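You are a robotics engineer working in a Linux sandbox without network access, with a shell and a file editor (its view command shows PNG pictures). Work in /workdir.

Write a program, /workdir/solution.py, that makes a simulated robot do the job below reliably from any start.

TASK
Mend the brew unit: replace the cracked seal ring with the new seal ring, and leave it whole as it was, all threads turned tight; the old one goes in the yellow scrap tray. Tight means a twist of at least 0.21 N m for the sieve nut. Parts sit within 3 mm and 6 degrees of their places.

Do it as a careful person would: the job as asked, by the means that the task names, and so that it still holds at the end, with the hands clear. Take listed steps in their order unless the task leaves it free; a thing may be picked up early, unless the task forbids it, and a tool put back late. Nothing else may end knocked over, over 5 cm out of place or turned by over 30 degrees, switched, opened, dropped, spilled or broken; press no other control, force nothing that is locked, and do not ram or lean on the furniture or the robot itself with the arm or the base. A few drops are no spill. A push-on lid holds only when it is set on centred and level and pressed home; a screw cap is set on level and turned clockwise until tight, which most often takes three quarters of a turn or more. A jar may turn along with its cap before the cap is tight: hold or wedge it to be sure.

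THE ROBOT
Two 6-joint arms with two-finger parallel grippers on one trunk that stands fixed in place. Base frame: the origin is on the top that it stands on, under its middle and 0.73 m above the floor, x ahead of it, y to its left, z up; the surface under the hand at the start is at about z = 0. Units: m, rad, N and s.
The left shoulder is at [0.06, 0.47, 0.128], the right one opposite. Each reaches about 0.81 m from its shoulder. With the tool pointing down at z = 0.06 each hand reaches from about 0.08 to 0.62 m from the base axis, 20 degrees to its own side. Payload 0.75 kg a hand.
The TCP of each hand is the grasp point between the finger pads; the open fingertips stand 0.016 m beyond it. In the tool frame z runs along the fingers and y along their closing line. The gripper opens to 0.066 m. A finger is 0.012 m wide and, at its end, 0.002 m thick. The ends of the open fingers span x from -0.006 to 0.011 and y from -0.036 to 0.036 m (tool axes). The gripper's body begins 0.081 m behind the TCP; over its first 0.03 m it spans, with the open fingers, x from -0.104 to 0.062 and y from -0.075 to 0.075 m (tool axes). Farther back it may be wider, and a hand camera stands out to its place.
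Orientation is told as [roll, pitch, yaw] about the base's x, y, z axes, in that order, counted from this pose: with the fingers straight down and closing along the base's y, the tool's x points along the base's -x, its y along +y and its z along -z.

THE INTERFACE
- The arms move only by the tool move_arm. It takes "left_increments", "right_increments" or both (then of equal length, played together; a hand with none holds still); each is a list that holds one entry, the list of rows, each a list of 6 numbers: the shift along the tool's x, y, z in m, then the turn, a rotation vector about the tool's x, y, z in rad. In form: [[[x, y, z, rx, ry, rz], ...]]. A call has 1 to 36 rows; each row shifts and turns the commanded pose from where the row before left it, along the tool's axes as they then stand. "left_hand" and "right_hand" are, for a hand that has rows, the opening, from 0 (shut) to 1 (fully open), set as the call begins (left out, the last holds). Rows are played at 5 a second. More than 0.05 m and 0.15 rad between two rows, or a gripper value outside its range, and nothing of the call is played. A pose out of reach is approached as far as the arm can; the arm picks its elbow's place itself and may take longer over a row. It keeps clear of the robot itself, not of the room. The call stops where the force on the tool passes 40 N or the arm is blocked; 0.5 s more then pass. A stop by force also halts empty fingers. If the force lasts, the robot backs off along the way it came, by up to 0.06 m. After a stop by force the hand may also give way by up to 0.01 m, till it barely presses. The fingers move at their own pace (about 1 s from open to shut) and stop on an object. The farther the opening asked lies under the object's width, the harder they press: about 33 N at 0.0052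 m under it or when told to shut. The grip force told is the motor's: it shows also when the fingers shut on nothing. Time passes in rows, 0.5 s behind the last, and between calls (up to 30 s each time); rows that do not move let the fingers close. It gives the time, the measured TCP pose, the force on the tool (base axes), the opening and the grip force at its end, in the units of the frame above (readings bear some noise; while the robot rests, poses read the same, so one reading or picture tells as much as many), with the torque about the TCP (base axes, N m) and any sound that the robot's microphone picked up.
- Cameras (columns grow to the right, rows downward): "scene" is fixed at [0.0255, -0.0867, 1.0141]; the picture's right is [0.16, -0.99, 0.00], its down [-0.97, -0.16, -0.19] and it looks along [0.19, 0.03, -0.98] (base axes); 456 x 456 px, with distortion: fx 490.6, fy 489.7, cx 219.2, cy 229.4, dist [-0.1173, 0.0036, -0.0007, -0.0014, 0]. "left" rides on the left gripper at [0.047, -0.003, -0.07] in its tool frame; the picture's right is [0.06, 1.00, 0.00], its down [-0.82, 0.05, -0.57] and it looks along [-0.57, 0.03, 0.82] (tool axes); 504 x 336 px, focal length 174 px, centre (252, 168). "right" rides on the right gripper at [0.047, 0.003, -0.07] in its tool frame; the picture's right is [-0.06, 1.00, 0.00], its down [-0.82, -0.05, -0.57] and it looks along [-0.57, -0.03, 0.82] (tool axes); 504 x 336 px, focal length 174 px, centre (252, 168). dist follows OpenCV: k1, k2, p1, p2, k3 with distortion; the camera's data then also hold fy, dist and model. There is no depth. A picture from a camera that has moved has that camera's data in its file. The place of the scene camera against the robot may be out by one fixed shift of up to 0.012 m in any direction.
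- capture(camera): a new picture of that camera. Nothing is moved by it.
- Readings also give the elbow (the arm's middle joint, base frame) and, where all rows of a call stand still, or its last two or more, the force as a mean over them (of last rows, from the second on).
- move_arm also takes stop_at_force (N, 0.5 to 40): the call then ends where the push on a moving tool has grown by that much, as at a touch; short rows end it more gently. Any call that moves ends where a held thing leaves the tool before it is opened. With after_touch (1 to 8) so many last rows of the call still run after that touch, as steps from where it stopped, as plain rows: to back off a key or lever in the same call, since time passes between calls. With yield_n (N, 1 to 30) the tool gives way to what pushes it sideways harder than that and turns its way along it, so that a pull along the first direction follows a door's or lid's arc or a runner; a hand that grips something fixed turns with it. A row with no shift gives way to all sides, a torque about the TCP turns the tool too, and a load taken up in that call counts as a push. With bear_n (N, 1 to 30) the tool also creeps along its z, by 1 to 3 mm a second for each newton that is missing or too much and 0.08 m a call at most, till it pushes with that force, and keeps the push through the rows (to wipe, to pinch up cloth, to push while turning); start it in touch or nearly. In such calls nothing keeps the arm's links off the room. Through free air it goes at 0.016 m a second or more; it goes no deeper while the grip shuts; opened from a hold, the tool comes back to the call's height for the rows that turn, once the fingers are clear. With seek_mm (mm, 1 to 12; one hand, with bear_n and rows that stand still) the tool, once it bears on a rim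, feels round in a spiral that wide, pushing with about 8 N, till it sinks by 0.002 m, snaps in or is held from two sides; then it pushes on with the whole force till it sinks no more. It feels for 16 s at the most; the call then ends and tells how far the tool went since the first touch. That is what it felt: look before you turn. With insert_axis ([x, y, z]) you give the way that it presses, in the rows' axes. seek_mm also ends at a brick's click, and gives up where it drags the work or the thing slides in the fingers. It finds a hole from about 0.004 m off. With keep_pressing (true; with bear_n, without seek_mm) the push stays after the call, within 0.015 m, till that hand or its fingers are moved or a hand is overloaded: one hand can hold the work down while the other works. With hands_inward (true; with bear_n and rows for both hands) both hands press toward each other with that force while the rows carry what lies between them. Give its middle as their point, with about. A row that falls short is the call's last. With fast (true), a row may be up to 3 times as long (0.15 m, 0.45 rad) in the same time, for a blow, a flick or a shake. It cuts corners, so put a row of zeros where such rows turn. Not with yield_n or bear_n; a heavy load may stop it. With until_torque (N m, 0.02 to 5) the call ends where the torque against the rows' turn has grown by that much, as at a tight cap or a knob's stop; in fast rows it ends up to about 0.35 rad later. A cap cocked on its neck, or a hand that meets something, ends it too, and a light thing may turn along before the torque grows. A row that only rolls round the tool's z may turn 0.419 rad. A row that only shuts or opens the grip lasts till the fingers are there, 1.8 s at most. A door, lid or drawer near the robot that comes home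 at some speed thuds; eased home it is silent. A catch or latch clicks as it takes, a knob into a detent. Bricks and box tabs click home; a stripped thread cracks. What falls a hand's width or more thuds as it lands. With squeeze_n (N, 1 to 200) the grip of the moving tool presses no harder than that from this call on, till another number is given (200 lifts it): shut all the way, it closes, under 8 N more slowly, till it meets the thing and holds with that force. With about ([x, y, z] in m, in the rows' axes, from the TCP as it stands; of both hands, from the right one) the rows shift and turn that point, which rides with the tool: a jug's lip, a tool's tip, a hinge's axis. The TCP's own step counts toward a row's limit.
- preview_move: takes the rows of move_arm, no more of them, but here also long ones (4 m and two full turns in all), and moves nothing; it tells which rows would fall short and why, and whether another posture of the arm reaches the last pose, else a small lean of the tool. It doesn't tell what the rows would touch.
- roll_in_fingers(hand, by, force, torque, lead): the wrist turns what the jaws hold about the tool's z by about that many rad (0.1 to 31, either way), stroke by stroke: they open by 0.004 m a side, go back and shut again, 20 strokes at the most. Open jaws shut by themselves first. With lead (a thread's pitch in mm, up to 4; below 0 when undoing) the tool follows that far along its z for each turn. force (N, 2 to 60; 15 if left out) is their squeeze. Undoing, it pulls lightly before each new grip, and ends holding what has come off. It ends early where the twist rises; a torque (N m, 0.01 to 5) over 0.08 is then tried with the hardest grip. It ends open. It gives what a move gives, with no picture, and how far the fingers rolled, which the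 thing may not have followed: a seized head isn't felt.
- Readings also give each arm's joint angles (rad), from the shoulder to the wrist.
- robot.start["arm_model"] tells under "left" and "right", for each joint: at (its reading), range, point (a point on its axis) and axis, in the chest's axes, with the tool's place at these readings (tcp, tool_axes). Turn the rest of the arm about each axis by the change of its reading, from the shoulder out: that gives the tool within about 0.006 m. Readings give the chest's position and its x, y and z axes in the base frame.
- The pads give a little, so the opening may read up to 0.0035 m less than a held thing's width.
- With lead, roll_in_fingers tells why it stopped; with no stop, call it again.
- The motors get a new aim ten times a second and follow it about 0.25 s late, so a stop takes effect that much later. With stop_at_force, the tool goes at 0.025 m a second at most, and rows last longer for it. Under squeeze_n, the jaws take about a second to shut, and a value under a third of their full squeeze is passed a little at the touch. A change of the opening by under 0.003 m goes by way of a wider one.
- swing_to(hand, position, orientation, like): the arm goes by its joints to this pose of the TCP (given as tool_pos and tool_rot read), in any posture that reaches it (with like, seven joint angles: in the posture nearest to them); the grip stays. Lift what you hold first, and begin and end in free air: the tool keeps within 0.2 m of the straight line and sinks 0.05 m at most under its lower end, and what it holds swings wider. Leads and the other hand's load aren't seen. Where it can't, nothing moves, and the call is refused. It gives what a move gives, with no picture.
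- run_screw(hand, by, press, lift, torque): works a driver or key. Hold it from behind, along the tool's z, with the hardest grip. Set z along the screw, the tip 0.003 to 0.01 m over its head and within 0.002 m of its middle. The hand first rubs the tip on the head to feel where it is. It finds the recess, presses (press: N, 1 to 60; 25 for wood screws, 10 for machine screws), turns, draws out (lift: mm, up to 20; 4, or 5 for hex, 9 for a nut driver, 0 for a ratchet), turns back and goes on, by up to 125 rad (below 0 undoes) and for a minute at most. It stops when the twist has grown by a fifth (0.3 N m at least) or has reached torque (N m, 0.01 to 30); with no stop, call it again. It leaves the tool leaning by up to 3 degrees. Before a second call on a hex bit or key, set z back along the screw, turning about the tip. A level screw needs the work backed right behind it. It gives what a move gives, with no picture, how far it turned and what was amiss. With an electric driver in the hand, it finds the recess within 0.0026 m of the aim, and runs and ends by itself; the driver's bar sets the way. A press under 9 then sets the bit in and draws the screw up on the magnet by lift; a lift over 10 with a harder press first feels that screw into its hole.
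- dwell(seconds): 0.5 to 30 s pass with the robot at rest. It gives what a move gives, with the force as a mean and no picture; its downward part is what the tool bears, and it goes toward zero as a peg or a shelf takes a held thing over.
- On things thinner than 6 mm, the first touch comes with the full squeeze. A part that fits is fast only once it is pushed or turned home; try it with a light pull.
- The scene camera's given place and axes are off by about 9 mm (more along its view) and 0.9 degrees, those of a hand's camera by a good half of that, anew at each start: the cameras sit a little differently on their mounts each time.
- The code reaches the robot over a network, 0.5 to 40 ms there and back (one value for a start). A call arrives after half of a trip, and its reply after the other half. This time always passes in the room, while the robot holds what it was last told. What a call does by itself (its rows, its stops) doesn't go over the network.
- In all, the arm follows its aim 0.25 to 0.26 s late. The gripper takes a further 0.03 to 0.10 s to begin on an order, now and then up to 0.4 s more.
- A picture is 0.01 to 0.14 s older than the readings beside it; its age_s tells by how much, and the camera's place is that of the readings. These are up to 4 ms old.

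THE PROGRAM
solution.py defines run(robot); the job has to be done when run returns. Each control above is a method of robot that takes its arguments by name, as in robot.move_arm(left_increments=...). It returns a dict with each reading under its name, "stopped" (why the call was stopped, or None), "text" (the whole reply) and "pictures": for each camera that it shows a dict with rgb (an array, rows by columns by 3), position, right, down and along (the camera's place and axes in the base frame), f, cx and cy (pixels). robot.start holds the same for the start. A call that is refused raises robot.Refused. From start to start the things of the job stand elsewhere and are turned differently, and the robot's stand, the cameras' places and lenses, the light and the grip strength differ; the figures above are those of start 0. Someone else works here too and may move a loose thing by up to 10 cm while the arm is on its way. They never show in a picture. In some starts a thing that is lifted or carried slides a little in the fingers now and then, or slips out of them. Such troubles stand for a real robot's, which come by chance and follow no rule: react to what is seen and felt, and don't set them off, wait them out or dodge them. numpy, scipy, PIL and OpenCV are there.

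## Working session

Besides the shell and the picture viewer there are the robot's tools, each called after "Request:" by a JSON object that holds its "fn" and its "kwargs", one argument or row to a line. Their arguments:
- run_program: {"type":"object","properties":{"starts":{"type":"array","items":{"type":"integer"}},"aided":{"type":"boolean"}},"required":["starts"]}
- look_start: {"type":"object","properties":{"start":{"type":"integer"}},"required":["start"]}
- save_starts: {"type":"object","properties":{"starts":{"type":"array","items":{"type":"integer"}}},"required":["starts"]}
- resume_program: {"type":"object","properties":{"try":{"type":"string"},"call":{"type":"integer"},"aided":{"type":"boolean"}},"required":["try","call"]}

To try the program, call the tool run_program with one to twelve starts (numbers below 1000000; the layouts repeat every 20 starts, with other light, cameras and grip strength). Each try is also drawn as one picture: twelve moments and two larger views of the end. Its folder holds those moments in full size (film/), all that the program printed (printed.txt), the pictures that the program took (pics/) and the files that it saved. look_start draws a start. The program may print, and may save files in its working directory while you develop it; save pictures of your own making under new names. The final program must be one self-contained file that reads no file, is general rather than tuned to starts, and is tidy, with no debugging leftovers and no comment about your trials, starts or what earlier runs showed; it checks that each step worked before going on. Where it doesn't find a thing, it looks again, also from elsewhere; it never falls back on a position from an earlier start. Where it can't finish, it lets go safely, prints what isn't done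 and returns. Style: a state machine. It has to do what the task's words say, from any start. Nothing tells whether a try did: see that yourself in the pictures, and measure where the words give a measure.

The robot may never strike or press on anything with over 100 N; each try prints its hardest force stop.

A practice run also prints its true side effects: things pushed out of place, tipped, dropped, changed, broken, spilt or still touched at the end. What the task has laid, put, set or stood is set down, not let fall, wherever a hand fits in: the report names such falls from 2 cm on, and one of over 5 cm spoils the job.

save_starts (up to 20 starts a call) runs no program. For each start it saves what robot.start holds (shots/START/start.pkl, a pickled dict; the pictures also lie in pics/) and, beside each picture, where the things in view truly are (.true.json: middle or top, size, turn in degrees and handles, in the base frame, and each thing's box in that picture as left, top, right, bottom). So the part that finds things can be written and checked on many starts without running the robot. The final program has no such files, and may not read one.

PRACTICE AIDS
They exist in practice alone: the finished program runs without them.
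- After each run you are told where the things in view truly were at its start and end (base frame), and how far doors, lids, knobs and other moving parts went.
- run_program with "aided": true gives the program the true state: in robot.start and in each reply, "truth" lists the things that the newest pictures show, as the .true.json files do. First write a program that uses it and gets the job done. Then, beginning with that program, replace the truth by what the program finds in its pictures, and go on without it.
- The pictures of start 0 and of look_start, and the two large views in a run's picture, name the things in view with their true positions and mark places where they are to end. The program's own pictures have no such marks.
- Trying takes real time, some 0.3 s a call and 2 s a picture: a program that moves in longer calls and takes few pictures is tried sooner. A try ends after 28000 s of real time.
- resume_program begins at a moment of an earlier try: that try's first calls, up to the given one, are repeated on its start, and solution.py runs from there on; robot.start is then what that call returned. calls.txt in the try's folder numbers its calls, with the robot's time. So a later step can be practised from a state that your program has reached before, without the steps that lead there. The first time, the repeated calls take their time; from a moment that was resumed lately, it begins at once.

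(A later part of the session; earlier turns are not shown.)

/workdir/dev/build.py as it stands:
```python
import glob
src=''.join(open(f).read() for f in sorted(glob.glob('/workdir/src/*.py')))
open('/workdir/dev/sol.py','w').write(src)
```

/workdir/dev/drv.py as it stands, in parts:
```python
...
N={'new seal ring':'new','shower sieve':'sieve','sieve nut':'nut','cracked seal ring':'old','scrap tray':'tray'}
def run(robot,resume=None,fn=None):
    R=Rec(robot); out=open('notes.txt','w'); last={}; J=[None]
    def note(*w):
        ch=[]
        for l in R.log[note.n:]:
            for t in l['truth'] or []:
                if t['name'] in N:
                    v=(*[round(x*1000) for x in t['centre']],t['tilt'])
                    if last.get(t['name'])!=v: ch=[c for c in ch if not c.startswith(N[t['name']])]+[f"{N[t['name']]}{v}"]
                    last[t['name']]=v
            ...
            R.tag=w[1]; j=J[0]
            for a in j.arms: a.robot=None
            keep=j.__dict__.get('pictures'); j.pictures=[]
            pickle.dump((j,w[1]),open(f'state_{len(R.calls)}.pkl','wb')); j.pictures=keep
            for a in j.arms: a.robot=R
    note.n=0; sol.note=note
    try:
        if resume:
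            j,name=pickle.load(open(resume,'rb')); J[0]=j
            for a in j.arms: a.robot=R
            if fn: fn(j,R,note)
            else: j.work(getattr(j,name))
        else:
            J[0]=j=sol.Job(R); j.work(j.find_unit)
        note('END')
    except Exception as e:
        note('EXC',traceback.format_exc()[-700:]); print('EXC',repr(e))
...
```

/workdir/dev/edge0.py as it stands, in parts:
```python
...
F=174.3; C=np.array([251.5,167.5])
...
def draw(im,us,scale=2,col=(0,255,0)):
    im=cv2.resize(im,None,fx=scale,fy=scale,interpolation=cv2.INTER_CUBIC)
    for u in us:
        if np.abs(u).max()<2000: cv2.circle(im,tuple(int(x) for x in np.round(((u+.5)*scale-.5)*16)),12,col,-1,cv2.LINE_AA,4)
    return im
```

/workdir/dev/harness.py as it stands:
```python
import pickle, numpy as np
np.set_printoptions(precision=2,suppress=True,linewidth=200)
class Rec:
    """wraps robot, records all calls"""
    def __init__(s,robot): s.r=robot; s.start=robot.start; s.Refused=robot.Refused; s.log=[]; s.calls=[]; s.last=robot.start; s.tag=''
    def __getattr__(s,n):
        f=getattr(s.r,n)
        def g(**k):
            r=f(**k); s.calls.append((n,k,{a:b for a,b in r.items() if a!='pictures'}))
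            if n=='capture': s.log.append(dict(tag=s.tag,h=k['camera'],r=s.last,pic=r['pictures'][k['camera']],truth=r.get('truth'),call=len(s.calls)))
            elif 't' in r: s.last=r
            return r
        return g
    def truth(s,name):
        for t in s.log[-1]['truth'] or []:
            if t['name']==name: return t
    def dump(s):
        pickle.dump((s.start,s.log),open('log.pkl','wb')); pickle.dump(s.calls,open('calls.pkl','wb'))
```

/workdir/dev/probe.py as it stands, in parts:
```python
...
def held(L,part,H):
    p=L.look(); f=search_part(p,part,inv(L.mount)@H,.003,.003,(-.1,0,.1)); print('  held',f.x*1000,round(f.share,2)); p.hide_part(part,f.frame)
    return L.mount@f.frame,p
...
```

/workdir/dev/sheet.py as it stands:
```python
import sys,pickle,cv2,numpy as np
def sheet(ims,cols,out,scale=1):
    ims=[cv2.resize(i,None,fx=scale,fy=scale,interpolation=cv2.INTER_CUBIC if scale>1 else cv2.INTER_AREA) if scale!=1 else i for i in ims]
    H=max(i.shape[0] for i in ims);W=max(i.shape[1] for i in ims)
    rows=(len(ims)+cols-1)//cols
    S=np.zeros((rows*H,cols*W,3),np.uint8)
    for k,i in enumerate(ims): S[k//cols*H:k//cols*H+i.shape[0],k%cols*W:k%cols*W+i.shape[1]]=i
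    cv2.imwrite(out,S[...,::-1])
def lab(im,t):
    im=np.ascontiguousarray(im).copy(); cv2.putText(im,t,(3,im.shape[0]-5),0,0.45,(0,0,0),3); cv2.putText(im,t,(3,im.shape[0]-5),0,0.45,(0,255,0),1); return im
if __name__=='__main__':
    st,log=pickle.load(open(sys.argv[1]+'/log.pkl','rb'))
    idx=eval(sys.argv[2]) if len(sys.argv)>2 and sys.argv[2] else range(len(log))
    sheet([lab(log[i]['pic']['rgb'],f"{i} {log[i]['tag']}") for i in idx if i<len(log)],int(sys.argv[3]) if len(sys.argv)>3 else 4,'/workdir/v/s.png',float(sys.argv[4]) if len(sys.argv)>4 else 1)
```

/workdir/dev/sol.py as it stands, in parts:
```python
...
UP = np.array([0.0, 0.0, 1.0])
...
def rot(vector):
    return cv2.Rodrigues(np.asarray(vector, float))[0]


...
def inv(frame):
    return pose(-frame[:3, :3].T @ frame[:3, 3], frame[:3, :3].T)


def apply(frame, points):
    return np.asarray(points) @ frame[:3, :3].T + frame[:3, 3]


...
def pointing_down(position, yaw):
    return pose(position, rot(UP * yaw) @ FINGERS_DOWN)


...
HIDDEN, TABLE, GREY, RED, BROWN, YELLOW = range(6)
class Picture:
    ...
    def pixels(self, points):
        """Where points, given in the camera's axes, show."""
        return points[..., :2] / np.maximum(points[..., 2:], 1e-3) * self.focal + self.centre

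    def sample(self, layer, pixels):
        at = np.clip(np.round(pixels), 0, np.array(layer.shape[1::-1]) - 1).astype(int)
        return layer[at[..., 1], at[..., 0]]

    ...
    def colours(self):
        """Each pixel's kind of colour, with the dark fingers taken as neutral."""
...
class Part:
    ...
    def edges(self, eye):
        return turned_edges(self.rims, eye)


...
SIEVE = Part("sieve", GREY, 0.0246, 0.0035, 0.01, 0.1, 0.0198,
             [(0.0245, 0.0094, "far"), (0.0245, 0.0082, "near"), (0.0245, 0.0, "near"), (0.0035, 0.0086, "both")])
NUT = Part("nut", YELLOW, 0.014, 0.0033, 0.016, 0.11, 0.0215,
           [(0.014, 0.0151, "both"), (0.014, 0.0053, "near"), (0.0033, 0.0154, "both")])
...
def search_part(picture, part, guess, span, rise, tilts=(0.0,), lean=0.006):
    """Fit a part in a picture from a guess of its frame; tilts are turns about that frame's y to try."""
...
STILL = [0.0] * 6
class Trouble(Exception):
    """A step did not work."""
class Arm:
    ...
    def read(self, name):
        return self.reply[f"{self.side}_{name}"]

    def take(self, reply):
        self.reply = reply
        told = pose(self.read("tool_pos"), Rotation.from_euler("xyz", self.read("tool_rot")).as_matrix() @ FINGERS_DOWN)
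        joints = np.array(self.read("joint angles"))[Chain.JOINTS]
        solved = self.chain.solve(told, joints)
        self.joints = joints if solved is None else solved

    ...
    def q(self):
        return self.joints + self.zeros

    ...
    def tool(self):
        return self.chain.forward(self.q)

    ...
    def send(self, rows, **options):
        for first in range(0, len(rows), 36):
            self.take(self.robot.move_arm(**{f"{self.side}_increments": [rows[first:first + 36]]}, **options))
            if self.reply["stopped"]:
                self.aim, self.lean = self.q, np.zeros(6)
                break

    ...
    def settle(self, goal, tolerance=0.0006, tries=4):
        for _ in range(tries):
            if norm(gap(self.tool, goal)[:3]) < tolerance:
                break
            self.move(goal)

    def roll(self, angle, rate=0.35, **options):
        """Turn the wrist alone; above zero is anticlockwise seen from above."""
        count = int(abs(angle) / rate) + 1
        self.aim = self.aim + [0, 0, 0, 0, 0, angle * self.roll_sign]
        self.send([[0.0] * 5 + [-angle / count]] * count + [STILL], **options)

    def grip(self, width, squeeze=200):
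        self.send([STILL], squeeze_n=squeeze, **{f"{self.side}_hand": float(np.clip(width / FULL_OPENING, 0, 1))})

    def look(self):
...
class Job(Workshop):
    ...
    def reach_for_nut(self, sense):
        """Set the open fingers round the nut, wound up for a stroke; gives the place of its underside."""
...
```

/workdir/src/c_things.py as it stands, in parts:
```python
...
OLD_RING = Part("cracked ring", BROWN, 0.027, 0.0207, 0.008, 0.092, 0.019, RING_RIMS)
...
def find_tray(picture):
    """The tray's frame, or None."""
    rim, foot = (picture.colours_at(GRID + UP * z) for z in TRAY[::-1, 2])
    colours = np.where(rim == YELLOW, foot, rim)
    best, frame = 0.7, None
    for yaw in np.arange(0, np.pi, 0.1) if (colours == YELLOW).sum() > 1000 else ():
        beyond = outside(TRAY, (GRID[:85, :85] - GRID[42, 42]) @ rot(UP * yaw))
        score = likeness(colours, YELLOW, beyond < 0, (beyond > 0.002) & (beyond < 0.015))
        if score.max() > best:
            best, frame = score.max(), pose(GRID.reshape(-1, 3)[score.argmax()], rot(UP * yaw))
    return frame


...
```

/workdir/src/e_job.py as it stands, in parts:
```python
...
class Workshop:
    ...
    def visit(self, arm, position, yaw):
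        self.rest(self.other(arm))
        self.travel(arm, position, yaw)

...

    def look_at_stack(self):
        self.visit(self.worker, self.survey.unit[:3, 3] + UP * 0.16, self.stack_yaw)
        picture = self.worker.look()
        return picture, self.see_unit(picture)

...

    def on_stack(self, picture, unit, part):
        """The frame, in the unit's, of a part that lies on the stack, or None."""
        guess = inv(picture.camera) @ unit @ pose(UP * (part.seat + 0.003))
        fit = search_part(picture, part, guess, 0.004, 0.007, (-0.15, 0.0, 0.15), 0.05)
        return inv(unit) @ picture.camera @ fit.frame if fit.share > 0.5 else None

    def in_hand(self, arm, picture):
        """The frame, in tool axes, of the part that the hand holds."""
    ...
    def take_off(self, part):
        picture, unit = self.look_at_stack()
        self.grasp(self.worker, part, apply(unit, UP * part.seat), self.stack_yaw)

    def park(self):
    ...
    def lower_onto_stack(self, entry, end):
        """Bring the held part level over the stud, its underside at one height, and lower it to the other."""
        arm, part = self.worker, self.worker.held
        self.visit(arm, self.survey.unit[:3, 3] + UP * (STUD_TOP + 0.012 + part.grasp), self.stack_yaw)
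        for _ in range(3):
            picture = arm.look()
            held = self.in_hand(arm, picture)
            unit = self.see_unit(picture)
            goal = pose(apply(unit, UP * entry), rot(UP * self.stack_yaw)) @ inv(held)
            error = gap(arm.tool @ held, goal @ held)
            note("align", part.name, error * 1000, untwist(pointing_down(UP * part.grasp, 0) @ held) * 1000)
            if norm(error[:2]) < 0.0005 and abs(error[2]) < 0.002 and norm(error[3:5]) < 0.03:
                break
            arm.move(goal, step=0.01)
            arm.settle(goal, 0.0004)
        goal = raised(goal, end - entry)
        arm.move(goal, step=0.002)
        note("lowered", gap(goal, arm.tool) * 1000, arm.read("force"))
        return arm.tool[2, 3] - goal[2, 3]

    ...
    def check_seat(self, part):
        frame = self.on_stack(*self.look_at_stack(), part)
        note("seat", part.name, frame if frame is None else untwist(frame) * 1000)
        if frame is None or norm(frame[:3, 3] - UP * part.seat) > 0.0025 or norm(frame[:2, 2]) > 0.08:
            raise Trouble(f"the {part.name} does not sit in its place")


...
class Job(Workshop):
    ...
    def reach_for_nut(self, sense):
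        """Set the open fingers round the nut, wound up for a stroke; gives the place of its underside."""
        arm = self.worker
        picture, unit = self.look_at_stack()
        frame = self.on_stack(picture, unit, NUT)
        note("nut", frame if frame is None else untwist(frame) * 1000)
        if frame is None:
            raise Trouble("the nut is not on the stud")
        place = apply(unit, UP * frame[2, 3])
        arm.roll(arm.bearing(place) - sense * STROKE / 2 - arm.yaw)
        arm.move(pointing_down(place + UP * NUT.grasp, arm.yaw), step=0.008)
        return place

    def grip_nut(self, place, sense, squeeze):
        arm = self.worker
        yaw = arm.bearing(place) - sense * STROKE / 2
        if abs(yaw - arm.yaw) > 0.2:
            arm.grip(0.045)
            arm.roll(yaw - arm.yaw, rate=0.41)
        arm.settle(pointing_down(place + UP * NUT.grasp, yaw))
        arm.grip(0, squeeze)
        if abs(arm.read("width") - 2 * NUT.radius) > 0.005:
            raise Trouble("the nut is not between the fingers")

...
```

View /workdir/v/s.png

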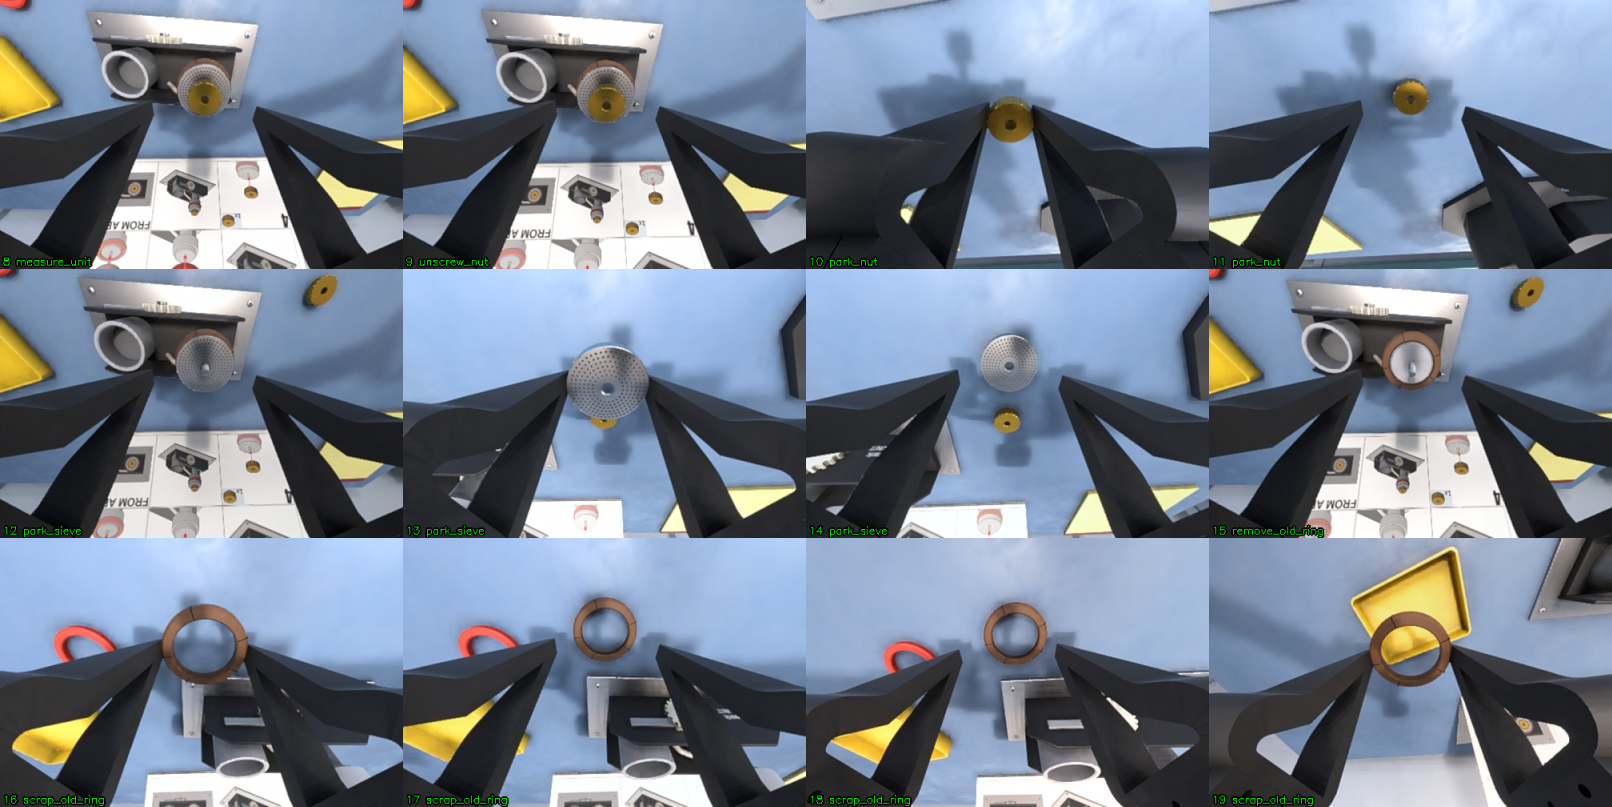

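```bash
cd /workdir && python3 - <<'E'
import re
def sub(f,a,b):
    s=open(f).read(); assert s.count(a)==1,(f,a,s.count(a)); open(f,'w').write(s.replace(a,b))
sub('src/c_things.py',"""    colours = np.where(rim == YELLOW, foot, rim)
""","""    colours = np.where(rim == YELLOW, foot, rim)
    colours[colours == OLD_RING.colour] = HIDDEN
""")
sub('src/e_job.py',"""        picture = arm.look()
        self.in_hand(arm, picture)
        seen = find_tray(picture)
""","""        seen = find_tray(arm.look())
""")
E
cat > dev/ed.py <<'E'
def sub(f,a,b):
    f='/workdir/src/'+f; s=open(f).read(); assert s.count(a)==1,(f,a,s.count(a)); open(f,'w').write(s.replace(a,b))
E
python3 dev/build.py
cat > solution.py <<'E'
import sys; sys.path.insert(0,'/workdir/dev')
import drv
def run(robot): drv.run(robot,resume='/workdir/runs/025_start0/state_125.pkl')
E
```

```text
(no output)
```

Request:
{"fn": "resume_program", "kwargs": {
  "try": "runs/025_start0",
  "call": 125,
  "aided": true
}}

```text
start 0: the program ran to its end; ended at 307 s after 36 calls; force stops 0; side effects: brew seal worn is still touched; picture: runs/026_start0/film.png
truly, at the start (base frame, m): new seal ring middle [0.178, -0.146, 0.004], turned 31.0 degrees; shower sieve middle [0.26, 0.09, 0.105], turned -90.0 degrees; sieve nut middle [0.26, 0.09, 0.118], turned -90.0 degrees; cracked seal ring middle [0.26, 0.09, 0.096], turned -90.0 degrees; yellow scrap tray top [0.299, -0.226, 0.004], turned -71.0 degrees; scrap tray middle [0.299, -0.226, 0.013], turned -71.0 degrees; leaflet middle [0.547, 0.077, 0.133], turned -86.0 degrees
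truly, at the end (base frame, m): new seal ring middle [0.178, -0.146, 0.004], turned 31.0 degrees; shower sieve middle [0.134, 0.228, 0.005], turned -91.0 degrees; sieve nut middle [0.195, 0.229, 0.008], turned 57.0 degrees; cracked seal ring middle [0.222, 0.132, 0.272], turned -11.0 degrees; yellow scrap tray top [0.299, -0.226, 0.004], turned -71.0 degrees; scrap tray middle [0.299, -0.226, 0.013], turned -71.0 degrees; leaflet middle [0.547, 0.077, 0.133], turned -86.0 degrees
EXC Trouble('the cracked ring is nowhere to be seen')
```

```bash
cd /workdir && cut -c1-200 runs/026_start0/notes.txt | grep -v '^  '; cd dev; cat calls.py; python3 calls.py 026_start0 0 14; python3 sheet.py ../runs/026_start0 "range(0,8)" 4 0.7
```

```text
c0 p-1 t221 STATE scrap_old_ring 
c36 p15 t307 EXC Traceback (most recent call last):
sol.Trouble: the cracked ring is nowhere to be seen
 | new(178, -146, 4, 0) sieve(134, 228, 5, 0) nut(195, 229, 8, 0) tray(299, -226, 13, 0) old(222, 132, 272, 1)
import sys,pickle,glob,numpy as np
from sol import *
np.set_printoptions(precision=1,suppress=True,linewidth=200)
d=glob.glob('/workdir/runs/'+sys.argv[1])[0]; C=pickle.load(open(d+'/calls.pkl','rb'))
j,_=pickle.load(open(sorted(glob.glob(d+'/state_*.pkl'),key=lambda f:int(f.split('_')[-1][:-4]))[-1],'rb')); U=j.survey.unit[:3,3]
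for i in range(int(sys.argv[2])-1,min(int(sys.argv[3]),len(C))):
    n,k,r=C[i]
    if n!='move_arm': print(i+1,n); continue
    a=j.arms[0 if 'left_increments' in k else 1]; T0=a.tool if i==0 else (a.take([c for c in C[:i] if 't' in c[2] and c[0]!='capture'][-1][2]) or a.tool); a.take(r); rows=k[a.side+'_increments'][0]; T=np.eye(4)
    for x in rows: T=T@twist(np.array(x))
    print(i+1,a.side[0],r['t'],len(rows),'cmd',T0[:3,:3]@T[:3,3]*1000,{x:round(y,2) for x,y in k.items() if 'incr' not in x} or '','->',(a.tool[:3,3]-U)*1000,'tilt',a.tool[:2,2]*1000,'yaw %.2f'%a.yaw,'F',a.read('force'),a.read('wrist_torque')[2],'w',a.read('width'),r['stopped'] or '',*[l for l in r['text'].split('\n') if 'sound' in l.lower() or 'heard' in l.lower()])
0 capture
1 l 225.8 21 cmd [-39.1 206.8 153.2]  -> [-37.  219.3 290.5] tilt [-1.2 -7.6] yaw -1.49 F [0.6, -1.3, -3.0] -0.02 w 0.0526 
2 r 227.5 6 cmd [ 4.2 -4.  -1.6]  -> [ -37.7 -403.4  290.5] tilt [ 0.2 -0.2] yaw 1.50 F [2.2, 3.0, 5.4] 0.01 w 0.066 
3 capture
4 r 230.8 11 cmd [-19.8 193.1   2.6]  -> [ -55.4 -211.2  287.4] tilt [  0. -10.] yaw 1.50 F [-0.1, -1.5, 0.6] -0.02 w 0.066 
5 capture
6 r 235.1 17 cmd [-2.9 -4.3  8.5]  -> [ -57.1 -212.2  290.5] tilt [1.3 4.5] yaw 0.30 F [3.7, 9.0, 2.6] 0.03 w 0.066 
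7 capture
8 r 239.5 17 cmd [  20.9 -190.8   -7.5]  -> [ -38.4 -404.6  291.2] tilt [2.  6.6] yaw 1.50 F [3.1, 3.3, 2.8] 0.01 w 0.066 
9 l 241.3 6 cmd [ 0.7 -3.2 -2.8]  -> [-37.2 217.  290.6] tilt [ 0.1 -1.4] yaw -1.51 F [-3.1, 3.0, -4.4] 0.03 w 0.0526 
10 capture
11 l 244.5 11 cmd [ -21.6 -188.4  -13.3]  -> [-57.1  25.6 289.3] tilt [3.  4.8] yaw -1.49 F [-0.2, 2.1, -0.5] 0.04 w 0.0526 
12 capture
13 l 248.9 17 cmd [-1.1  5.   4.7]  -> [-56.8  27.5 288.1] tilt [-1.7  3.6] yaw -0.30 F [2.6, -5.3, -0.3] -0.02 w 0.0526 
14 capture
```

View /workdir/v/s.png

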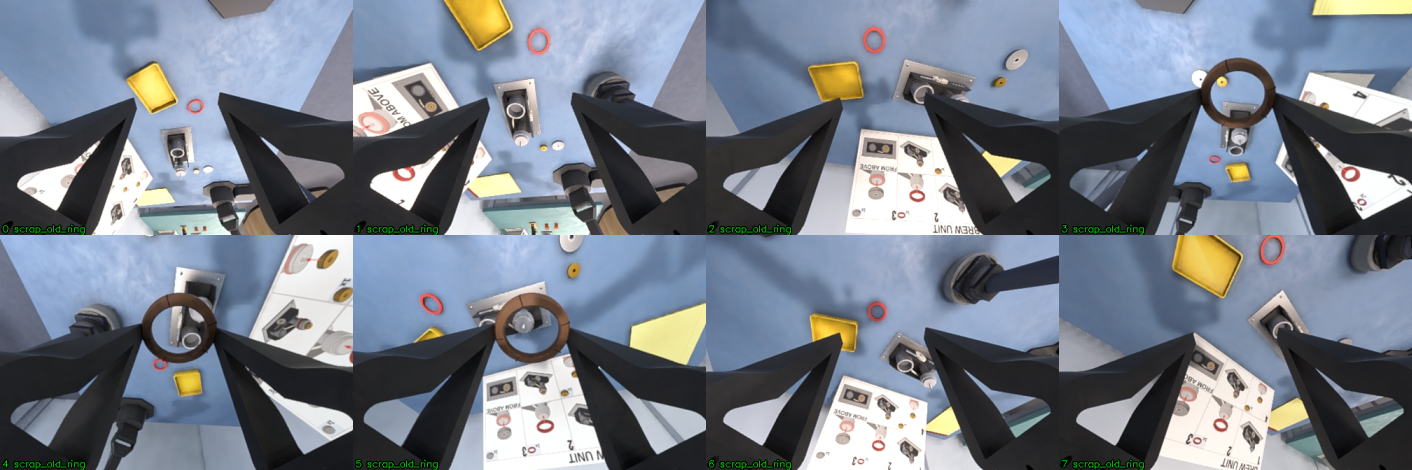

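```bash
cd /workdir && python3 - <<'E'
s=open('dev/drv.py').read()
s=s.replace("""def run(robot,resume=None,fn=None):
""","""import copyreg
def part(name): return {p.name:p for p in (sol.OLD_RING,sol.NEW_RING,sol.SIEVE,sol.NUT)}[name]
copyreg.pickle(sol.Part,lambda p:(part,(p.name,)))
def load(f):
    j,name=pickle.load(open(f,'rb'))
    for a in j.arms: a.held=a.held and part(a.held.name)
    if j.table: j.table.parts={part(p.name):v for p,v in j.table.parts.items()}
    return j,name
def run(robot,resume=None,fn=None):
""").replace("j,name=pickle.load(open(resume,'rb')); J[0]=j","j,name=load(resume); J[0]=j")
open('dev/drv.py','w').write(s)
E
```

```text
(no output)
```

Request:
{"fn": "resume_program", "kwargs": {
  "try": "runs/025_start0",
  "call": 125,
  "aided": true
}}

```text
start 0: the program ran to its end; ended at 345 s after 75 calls; force stops 0; side effects: none; picture: runs/027_start0/film.png
truly, at the start (base frame, m): new seal ring middle [0.178, -0.146, 0.004], turned 31.0 degrees; shower sieve middle [0.26, 0.09, 0.105], turned -90.0 degrees; sieve nut middle [0.26, 0.09, 0.118], turned -90.0 degrees; cracked seal ring middle [0.26, 0.09, 0.096], turned -90.0 degrees; yellow scrap tray top [0.299, -0.226, 0.004], turned -71.0 degrees; scrap tray middle [0.299, -0.226, 0.013], turned -71.0 degrees; leaflet middle [0.547, 0.077, 0.133], turned -86.0 degrees
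truly, at the end (base frame, m): new seal ring middle [0.26, 0.09, 0.096], turned -52.0 degrees; shower sieve middle [0.134, 0.228, 0.005], turned -91.0 degrees; sieve nut middle [0.195, 0.229, 0.008], turned 57.0 degrees; cracked seal ring middle [0.298, -0.23, 0.008], turned -90.0 degrees; yellow scrap tray top [0.299, -0.226, 0.004], turned -71.0 degrees; leaflet middle [0.547, 0.077, 0.133], turned -86.0 degrees; scrap tray middle [0.299, -0.226, 0.013], turned -71.0 degrees
EXC Trouble('the new ring does not sit in its place')
```

```bash
cd /workdir && cut -c1-200 runs/027_start0/notes.txt | grep -v '^  '
```

```text
c0 p-1 t221 STATE scrap_old_ring 
c27 p5 t266 STATE seat_new_ring | new(178, -146, 4, 0) sieve(134, 228, 5, 0) nut(195, 229, 8, 0) tray(299, -226, 13, 0) old(298, -230, 8, 0)
c58 p12 t324 align new ring [  1.2   2.7 -23.5  -1.3 -44.2   1.9] [-1.7 -0.3  0.9  1.8 28.2 -0. ] | new(259, 88, 131, 1)
c64 p13 t332 align new ring [ 0.1 -0.5  1.6  3.7 30.8 -6. ] [-1.5  0.   0.3 -4.  -2.1 -0. ] | new(260, 90, 106, 2)
c67 p14 t334 align new ring [-0.5  0.2  0.6 -0.1  6.1 -4.3] [-1.5  0.1  0.2 -4.4 -9.4 -0. ] | new(260, 90, 108, 0)
c71 p14 t341 lowered [ 0.4  0.1  0.9 -7.  -1.3 -0.1] [-0.5, 1.1, 2.3] 
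c75 p15 t345 seat new ring [   1.3    0.2   89.2   24.8 -420.5    0. ] | new(260, 90, 96, 0)
c75 p15 t345 EXC Traceback (most recent call last):
sol.Trouble: the new ring does not sit in its place
 
```

```bash
cd /workdir && cat dev/crop.py; cat dev/edge0.py | grep -n "def draw" -A8
```

```text
import sys,pickle
from sheet import *
st,log=pickle.load(open(sys.argv[1]+'/log.pkl','rb')); idx=eval(sys.argv[2]); x0,x1,y0,y1=eval(sys.argv[5]) if len(sys.argv)>5 else (160,350,50,300)
sc=float(sys.argv[4])
sheet([lab(cv2.resize(log[i]['pic']['rgb'][y0:y1,x0:x1],None,fx=sc,fy=sc,interpolation=cv2.INTER_CUBIC),f"{i} {log[i]['tag']}") for i in idx if i<len(log)],int(sys.argv[3]),'/workdir/v/s.png')
28:def draw(im,us,scale=2,col=(0,255,0)):
29-    im=cv2.resize(im,None,fx=scale,fy=scale,interpolation=cv2.INTER_CUBIC)
30-    for u in us:
31-        if np.abs(u).max()<2000: cv2.circle(im,tuple(int(x) for x in np.round(((u+.5)*scale-.5)*16)),12,col,-1,cv2.LINE_AA,4)
32-    return im
```

```bash
cd /workdir/dev && python3 crop.py ../runs/027_start0 "[12,13,14,15]" 4 2.4 "175,335,50,220"
```

```text
(no output)
```

View /workdir/v/s.png

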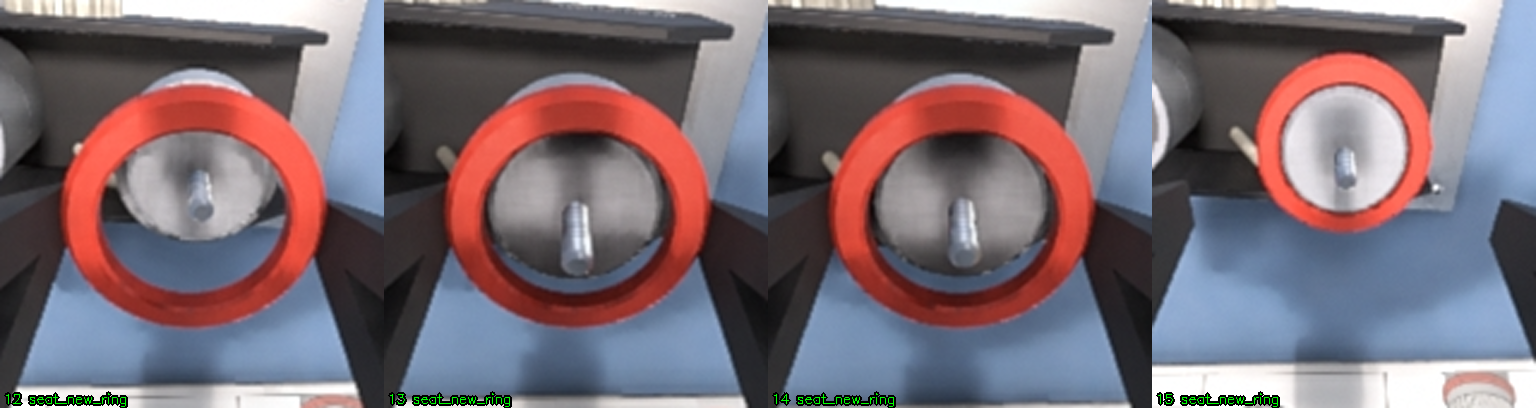

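```bash
cd /workdir/dev && python3 - <<'E'
from ed import sub
sub('e_job.py',"""    def look_at_stack(self):
        self.visit(self.worker, self.survey.unit[:3, 3] + UP * 0.16, self.stack_yaw)
""","""    def look_at_stack(self, back=0.0):
        self.visit(self.worker, self.survey.unit[:3, 3] + rot(UP * self.stack_yaw) @ [-back, 0, 0.16], self.stack_yaw)
""")
sub('e_job.py',"""    def on_stack(self, picture, unit, part):
        \"\"\"The frame, in the unit's, of a part that lies on the stack, or None.\"\"\"
""","""    def on_stack(self, part):
        \"\"\"The frame, in the unit's, of a part that lies on the stack, or None. A slanting view shows height and tilt.\"\"\"
        picture, unit = self.look_at_stack(0.06)
""")
sub('e_job.py',"self.on_stack(*self.look_at_stack(), part)","self.on_stack(part)")
sub('e_job.py',"""        picture, unit = self.look_at_stack()
        frame = self.on_stack(picture, unit, NUT)
""","""        frame = self.on_stack(NUT)
""")
sub('e_job.py',"""        place = apply(unit, UP * frame[2, 3])
""","""        _, unit = self.look_at_stack()
        place = apply(unit, UP * frame[2, 3])
""")
sub('e_job.py',"arm.settle(pointing_down(place + UP * NUT.grasp, yaw))","arm.settle(pointing_down(place + UP * NUT.grasp, yaw), 0.0012)")
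sub('e_job.py',"""            raise Trouble(f"the {part.name} does not sit in its place")""","""            note("NOT SEATED")""")
E
python3 build.py; cd ..
cat > solution.py <<'E'
import sys; sys.path.insert(0,'/workdir/dev')
import drv
def run(robot): drv.run(robot,resume='/workdir/runs/025_start0/state_125.pkl')
E
```

```text
(no output)
```

Request:
{"fn": "resume_program", "kwargs": {
  "try": "runs/025_start0",
  "call": 125,
  "aided": true
}}

```text
start 0: the program ran to its end; ended at 568 s after 209 calls; force stops 0; side effects: none; picture: runs/028_start0/film.png
truly, at the start (base frame, m): new seal ring middle [0.178, -0.146, 0.004], turned 31.0 degrees; shower sieve middle [0.26, 0.09, 0.105], turned -90.0 degrees; sieve nut middle [0.26, 0.09, 0.118], turned -90.0 degrees; cracked seal ring middle [0.26, 0.09, 0.096], turned -90.0 degrees; yellow scrap tray top [0.299, -0.226, 0.004], turned -71.0 degrees; scrap tray middle [0.299, -0.226, 0.013], turned -71.0 degrees; leaflet middle [0.547, 0.077, 0.133], turned -86.0 degrees
truly, at the end (base frame, m): new seal ring middle [0.26, 0.09, 0.096], turned -52.0 degrees; shower sieve middle [0.26, 0.09, 0.105], turned -90.0 degrees; sieve nut middle [0.26, 0.09, 0.118], turned -49.0 degrees; cracked seal ring middle [0.3, -0.23, 0.008], turned -91.0 degrees; yellow scrap tray top [0.299, -0.226, 0.004], turned -71.0 degrees; scrap tray middle [0.299, -0.226, 0.013], turned -71.0 degrees; leaflet middle [0.547, 0.077, 0.133], turned -86.0 degrees
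```

```bash
cd /workdir; cut -c1-200 runs/028_start0/notes.txt | grep -v '^  '
```

```text
c0 p-1 t221 STATE scrap_old_ring 
c27 p5 t264 STATE seat_new_ring | new(178, -146, 4, 0) sieve(134, 228, 5, 0) nut(195, 229, 8, 0) tray(299, -226, 13, 0) old(300, -230, 8, 0)
c61 p12 t326 align new ring [ -0.6  -1.2 -27.5   0.3 -35.7  -1.2] [-1.9 -0.   0.6  2.1 28.7 -0. ] | new(260, 91, 135, 1)
c67 p13 t334 align new ring [ 0.4 -0.7  0.7 -2.5 36.9  0.6] [ -1.7   0.2  -0.1  -0.  -10.5  -0. ] | new(259, 91, 107, 2)
c70 p14 t336 align new ring [-0.2  0.   0.4 -0.9 -2.   2.6] [-1.7  0.1 -0.1  1.2 -8.9  0. ] | new(260, 90, 108, 1)
c71 p14 t339 lowered [ 1.   0.1  1.3 -1.4 -2.8 -1.1] [0.1, 0.0, 3.2] 
c75 p15 t344 seat new ring [ 1.6 -0.4 90.3  8.7 28.7 -0. ] | new(260, 90, 96, 0)
c75 p15 t344 STATE seat_sieve 
c87 p17 t362 align sieve [   5.1   -0.6   -7.1  -10.5 -113.8    4.3] [-2.6  0.   2.  -0.3 99.9  0. ] | sieve(255, 91, 133, 1)
c90 p18 t365 align sieve [-0.4 -0.2  1.  -1.8 14.  -0.1] [-2.4 -0.1  1.7  0.3 90.  -0. ] | sieve(260, 90, 125, 6)
c91 p18 t369 lowered [-0.4 -0.3  1.8 -3.5 -1.2 -1.8] [-0.9, 0.0, 7.4] 
c95 p19 t374 seat sieve [  0.1  -1.2 100.1 -62.3  14.6   0. ] | sieve(260, 90, 105, 0)
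c95 p19 t374 STATE start_nut 
c106 p21 t394 align nut [   3.9   -1.5   -7.4   -5.5 -113.3   -1.5] [ -1.7   0.2   1.1   0.3 110.   -0. ] | nut(258, 91, 135, 1)
c112 p22 t401 align nut [ 0.8  0.1  1.  -6.8 20.5  2.2] [-0.9 -0.3  0.3  1.5 91.1 -0. ] | nut(260, 90, 127, 6)
c118 p23 t408 align nut [-1.4 -0.9 -1.3  1.8  7.7 -4.6] [-0.6 -0.1  0.   1.7 84.3 -0. ] | nut(262, 91, 130, 5)
c124 p23 t417 lowered [-0.9  0.4  2.3 -0.9 -2.5  0.1] [0.5, -2.7, 5.9] 
c125 p23 t420 start [256.4  92.8 138.6] [1.6, -4.8, 4.3] [-0.13, 0.23, 0.06] None 
c127 p23 t424 STATE run_nut_down 
c129 p24 t426 nut [  2.4  -0.3 113.5 -37.5  -1.6  -0. ] | nut(260, 90, 124, 0)
c139 p25 t444 down [ 0.2 -0.3 19.4] [0.2, -1.2, 6.3] [0.32, 0.02, -0.01] None 
c146 p25 t458 down [-0.6  0.1 21. ] [-2.4, 3.9, -0.7] [-0.22, -0.13, 0.03] None 
c151 p25 t470 down [-0.5 -0.  20.9] [-1.1, 1.4, 4.5] [0.18, 0.03, 0.02] None 
c160 p25 t487 down [-0.5  0.1 19.1] [0.1, -0.7, 6.0] [0.13, 0.14, 0.07] None 
c166 p25 t500 down [-0.3 -0.1 20.2] [3.6, -6.6, 0.7] [0.2, 0.08, 0.06] None 
c175 p25 t516 down [ 0.3 -0.2 21.3] [3.6, -7.4, 2.6] [0.3, -0.01, 0.0] None 
c183 p25 t531 down [13.   0.3 21. ] [0.1, -1.5, -2.6] [0.03, 0.01, 0.05] stopped in row 16 (left hand): the torque grew by the amount asked; the commanded pose is now the measured one 
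c187 p26 t538 seat nut [  1.4  -0.3 108.9 -27.4  -5.6  -0. ] | nut(260, 90, 118, 0)
c187 p26 t538 STATE tighten_nut 
c189 p27 t539 nut [  1.   -0.5 109.1 -24.7   1.    0. ] 
c200 p28 t554 tight 0.03 0.21 1.03 
c201 p28 t555 tight 0.03 0.29 0.93 
c202 p28 t556 tight 0.03 0.27 0.89 
c203 p28 t557 tight 0.03 0.39 0.83 
c208 p29 t563 seat nut [  1.1  -0.4 108.8 -41.4   5.1   0. ] 
c208 p29 t563 STATE withdraw 
c209 p29 t568 END 
```

```bash
cd /workdir/dev && python3 calls.py 028_start0 181 185 | cut -c1-200; cat > rp.py <<'E'
from sol import *
import pickle,glob,drv
from edge0 import draw
from sheet import sheet,lab
np.set_printoptions(precision=1,suppress=True,linewidth=200)
class Fake:
    def capture(s,camera): return {'pictures':{camera:s.cur}}
def openrun(run,state=None):
    d=glob.glob('/workdir/runs/'+run)[0]; st,log=pickle.load(open(d+'/log.pkl','rb'))
    j,_=drv.load(state or sorted(glob.glob(d+'/state_*.pkl'),key=lambda f:int(f.split('_')[-1][:-4]))[-1]); F=Fake()
    A={a.side:a for a in j.arms}
    def pic(i):
        l=log[i]; a=A[l['h']]; a.robot=F; a.take(l['r']); F.cur=l['pic']; return a,a.look()
    return j,log,pic
def show(p,items,box=(175,335,50,220),sc=4,text=''):
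    us=np.vstack([p.pixels(apply(fr,e[:,:3])) for fr,e in items]); us=us[p.sample(p.free,us)>0]; x0,x1,y0,y1=box
    return lab(draw(p.rgb,us,sc)[y0*sc:y1*sc,x0*sc:x1*sc],text)
def truth(l,part):
    n={'new ring':'new seal ring','cracked ring':'cracked seal ring','sieve':'shower sieve','nut':'sieve nut'}[part.name]
    return next((t for t in l['truth'] or [] if t['name']==n),None)
E
cat > t30.py <<'E'
from rp import *
j,log,pic=openrun('028_start0'); ims=[]
for i,part in ((17,SIEVE),(18,SIEVE),(21,NUT),(23,NUT)):
    a,p=pic(i); guess=inv(a.mount)@inv(pointing_down(UP*part.grasp,0))
    f=search_part(p,part,guess,.006,.004,(-.2,-.1,0,.1,.2)); g=search_part(p,part,guess,.006,.004)
    print(i,f.x*1000,f.hits,round(f.share,2),'level',g.x*1000,g.hits,round(g.share,2),truth(log[i],part)['tilt'],a.tool[:2,2]*1000)
    ims.append(show(p,[(f.frame,part.edges(inv(f.frame)[:3,3]))],(190,320,80,210),3,str(i)))
    ims.append(show(p,[(g.frame,part.edges(inv(g.frame)[:3,3]))],(190,320,80,210),3,str(i)+' level'))
sheet(ims,4,'/workdir/v/s.png')
E
python3 t30.py
```

```text
181 l 526.3 1 cmd [0. 0. 0.] {'squeeze_n': 8, 'left_hand': 0.0} -> [ -0.4   1.2 130.9] tilt [ 3.1 -0.8] yaw 1.51 F [4.3, -8.0, -0.5] 0.01 w 0.0273 
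182 l 527.7 4 cmd [ 0.1  0.2 -4.3]  -> [ -0.5   1.2 130.9] tilt [ 3.6 -1. ] yaw 1.52 F [2.5, -5.2, 0.0] 0.05 w 0.0273 
183 l 531.3 16 cmd [0. 0. 0.] {'until_torque': 0.12} -> [ 13.1   0.5 131. ] tilt [ 24.1 -28.7] yaw -3.22 F [0.1, -1.5, -2.6] 0.05 w 0.0221 stopped in row 16 (left hand): the torque grew by the amount 
184 l 532.6 1 cmd [0. 0. 0.] {'squeeze_n': 200, 'left_hand': 1.0} -> [ 12.7   0.9 131. ] tilt [ 24.3 -24.7] yaw -3.22 F [1.7, -2.7, 0.7] 0.0 w 0.0657 
185 l 535.4 11 cmd [0. 0. 0.]  -> [ 13.2   2.  131. ] tilt [ 24.  -22.6] yaw 0.01 F [0.0, -0.5, 0.4] -0.02 w 0.0657 
17 [-2.6  0.   2.  -0.3 99.9  0. ] 49 0.66 level [-1.5  0.1 -0.6  0.4  4.3  0. ] 46 0.64 1 [-13.8  11.9]
18 [-2.4 -0.1  1.7  0.3 90.  -0. ] 53 0.72 level [-1.8  0.1  1.4 -1.7  2.9  0. ] 51 0.72 6 [103.9   2.6]
21 [ -1.7   0.2   1.1   0.3 110.   -0. ] 34 0.71 level [ 0.6  0.2 -1.  -0.7  1.8  0. ] 32 0.65 1 [-3.3  6.7]
23 [-0.6 -0.1  0.   1.7 84.3 -0. ] 36 0.75 level [ 0.6  0.1 -0.9 -1.2  2.9 -0. ] 38 0.78 5 [92. -2.]
```

View /workdir/v/s.png

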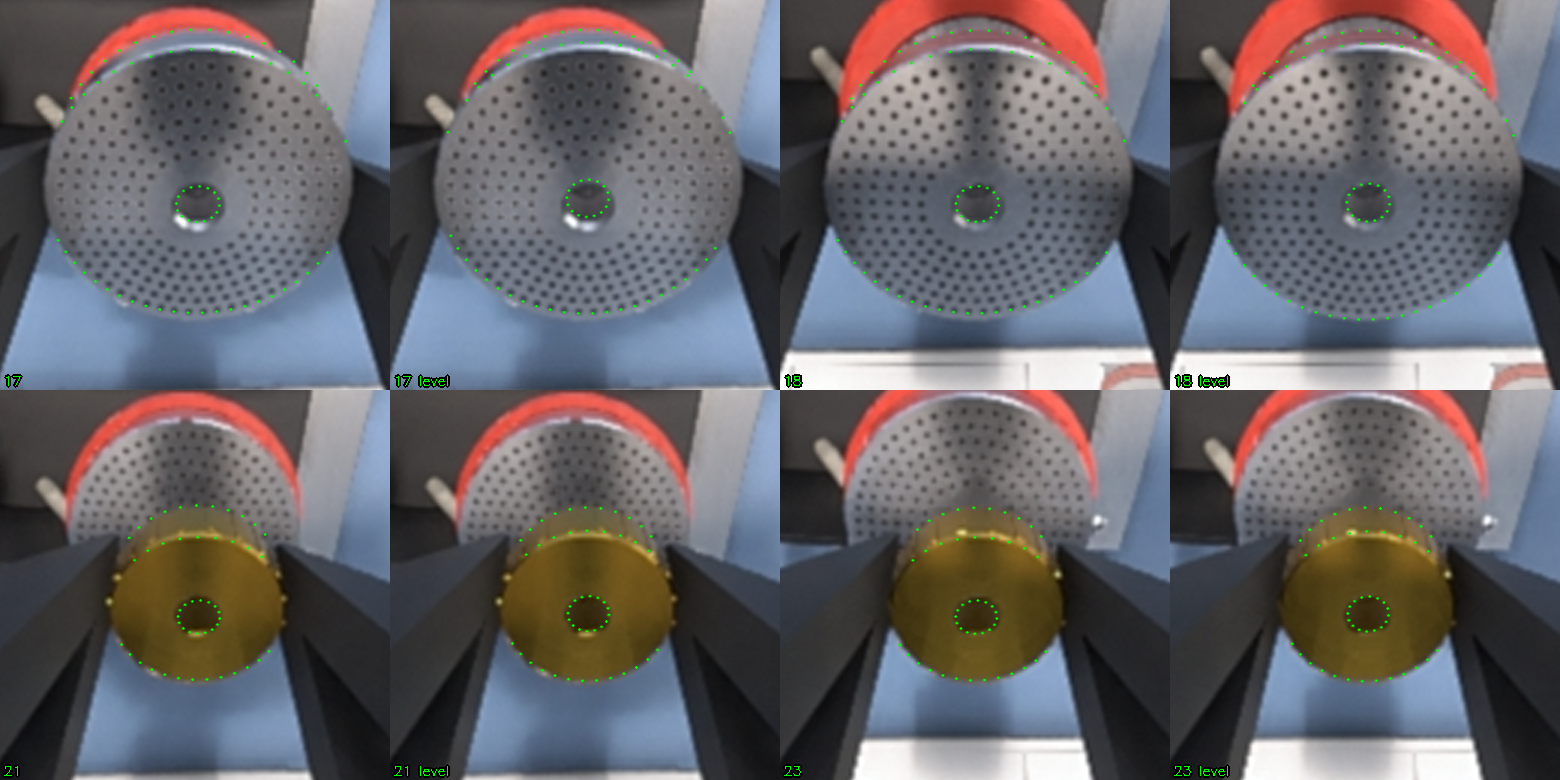

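```bash
cd /workdir && tail -3 runs/028_start0/calls.txt | cut -c1-100; ls runs/028_start0 | grep state; cat > solution.py <<'E'
import sys; sys.path.insert(0,'/workdir/dev')
import drv
from sol import *
def fn(j,R,note):
    arm=j.worker
    def st(tag):
        tq=arm.read('wrist_torque')[2]; y=arm.yaw
        arm.send([STILL]*6); t2=arm.read('wrist_torque')[2]
        arm.send([STILL]*6); t3=arm.read('wrist_torque')[2]
        arm.look(); t=R.truth('sieve nut')
        print(tag,tq,t2,t3,'yaw %.1f lag %.1f'%(np.degrees(y),np.degrees(arm.aim[5]-arm.q[5])),'w',arm.read('width'),{k:v for k,v in t.items() if 'turn' in k or 'yaw' in k})
    place=j.reach_for_nut(-1)
    arm.settle(pointing_down(place+UP*NUT.grasp,arm.yaw)); arm.roll(-.3); st('free'); arm.grip(0); st('grip')
    for k in range(6): arm.roll(-.08,rate=.1); st('on')
    for k in range(5): arm.roll(.08,rate=.1); st('back')
    arm.grip(.066); st('open')
def run(robot): drv.run(robot,resume='/workdir/runs/028_start0/state_187.pkl',fn=fn)
E
```

```text
332 562.9 s move_arm
333 562.9 s capture
334 567.8 s move_arm
state_0.pkl
state_127.pkl
state_187.pkl
state_208.pkl
state_27.pkl
state_75.pkl
state_95.pkl
```

Request:
{"fn": "resume_program", "kwargs": {
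  "try": "runs/028_start0",
  "call": 312,
  "aided": true
}}

```text
start 0: the program ran to its end; ended at 609 s after 63 calls; force stops 0; side effects: none; picture: runs/029_start0/film.png
truly, at the start (base frame, m): new seal ring middle [0.178, -0.146, 0.004], turned 31.0 degrees; shower sieve middle [0.26, 0.09, 0.105], turned -90.0 degrees; sieve nut middle [0.26, 0.09, 0.118], turned -90.0 degrees; cracked seal ring middle [0.26, 0.09, 0.096], turned -90.0 degrees; yellow scrap tray top [0.299, -0.226, 0.004], turned -71.0 degrees; scrap tray middle [0.299, -0.226, 0.013], turned -71.0 degrees; leaflet middle [0.547, 0.077, 0.133], turned -86.0 degrees
truly, at the end (base frame, m): new seal ring middle [0.26, 0.09, 0.096], turned -52.0 degrees; shower sieve middle [0.26, 0.09, 0.105], turned -90.0 degrees; sieve nut middle [0.26, 0.09, 0.118], turned -45.0 degrees; cracked seal ring middle [0.3, -0.23, 0.008], turned -91.0 degrees; yellow scrap tray top [0.299, -0.226, 0.004], turned -71.0 degrees; leaflet middle [0.547, 0.077, 0.133], turned -86.0 degrees; scrap tray middle [0.299, -0.226, 0.013], turned -71.0 degrees
free 0.01 0.0 0.06 yaw 69.5 lag 0.2 w 0.0661 {'yaw': -48.0}
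grip 0.01 0.01 0.0 yaw 69.2 lag 0.5 w 0.0266 {'yaw': -48.0}
on 0.09 0.05 0.04 yaw 65.4 lag -0.1 w 0.026 {'yaw': -48.0}
on 0.16 0.08 0.07 yaw 61.1 lag 0.1 w 0.0259 {'yaw': -50.0}
on 0.24 0.18 0.18 yaw 57.1 lag -0.2 w 0.0256 {'yaw': -53.0}
on 0.29 0.24 0.2 yaw 53.1 lag -0.8 w 0.0256 {'yaw': -56.0}
on 0.36 0.26 0.21 yaw 48.9 lag -1.0 w 0.0256 {'yaw': -60.0}
on 0.46 0.33 0.27 yaw 44.7 lag -1.3 w 0.0257 {'yaw': -63.0}
back -0.3 -0.2 -0.18 yaw 44.8 lag 1.4 w 0.0253 {'yaw': -62.0}
back -0.4 -0.24 -0.23 yaw 48.6 lag 1.4 w 0.0253 {'yaw': -59.0}
back -0.27 -0.14 -0.12 yaw 53.9 lag 1.2 w 0.0253 {'yaw': -54.0}
back -0.23 -0.15 -0.16 yaw 58.7 lag 1.1 w 0.0253 {'yaw': -50.0}
back -0.12 -0.02 -0.06 yaw 63.7 lag 1.0 w 0.0253 {'yaw': -45.0}
open -0.02 -0.03 -0.06 yaw 64.4 lag 0.7 w 0.0655 {'yaw': -45.0}
```

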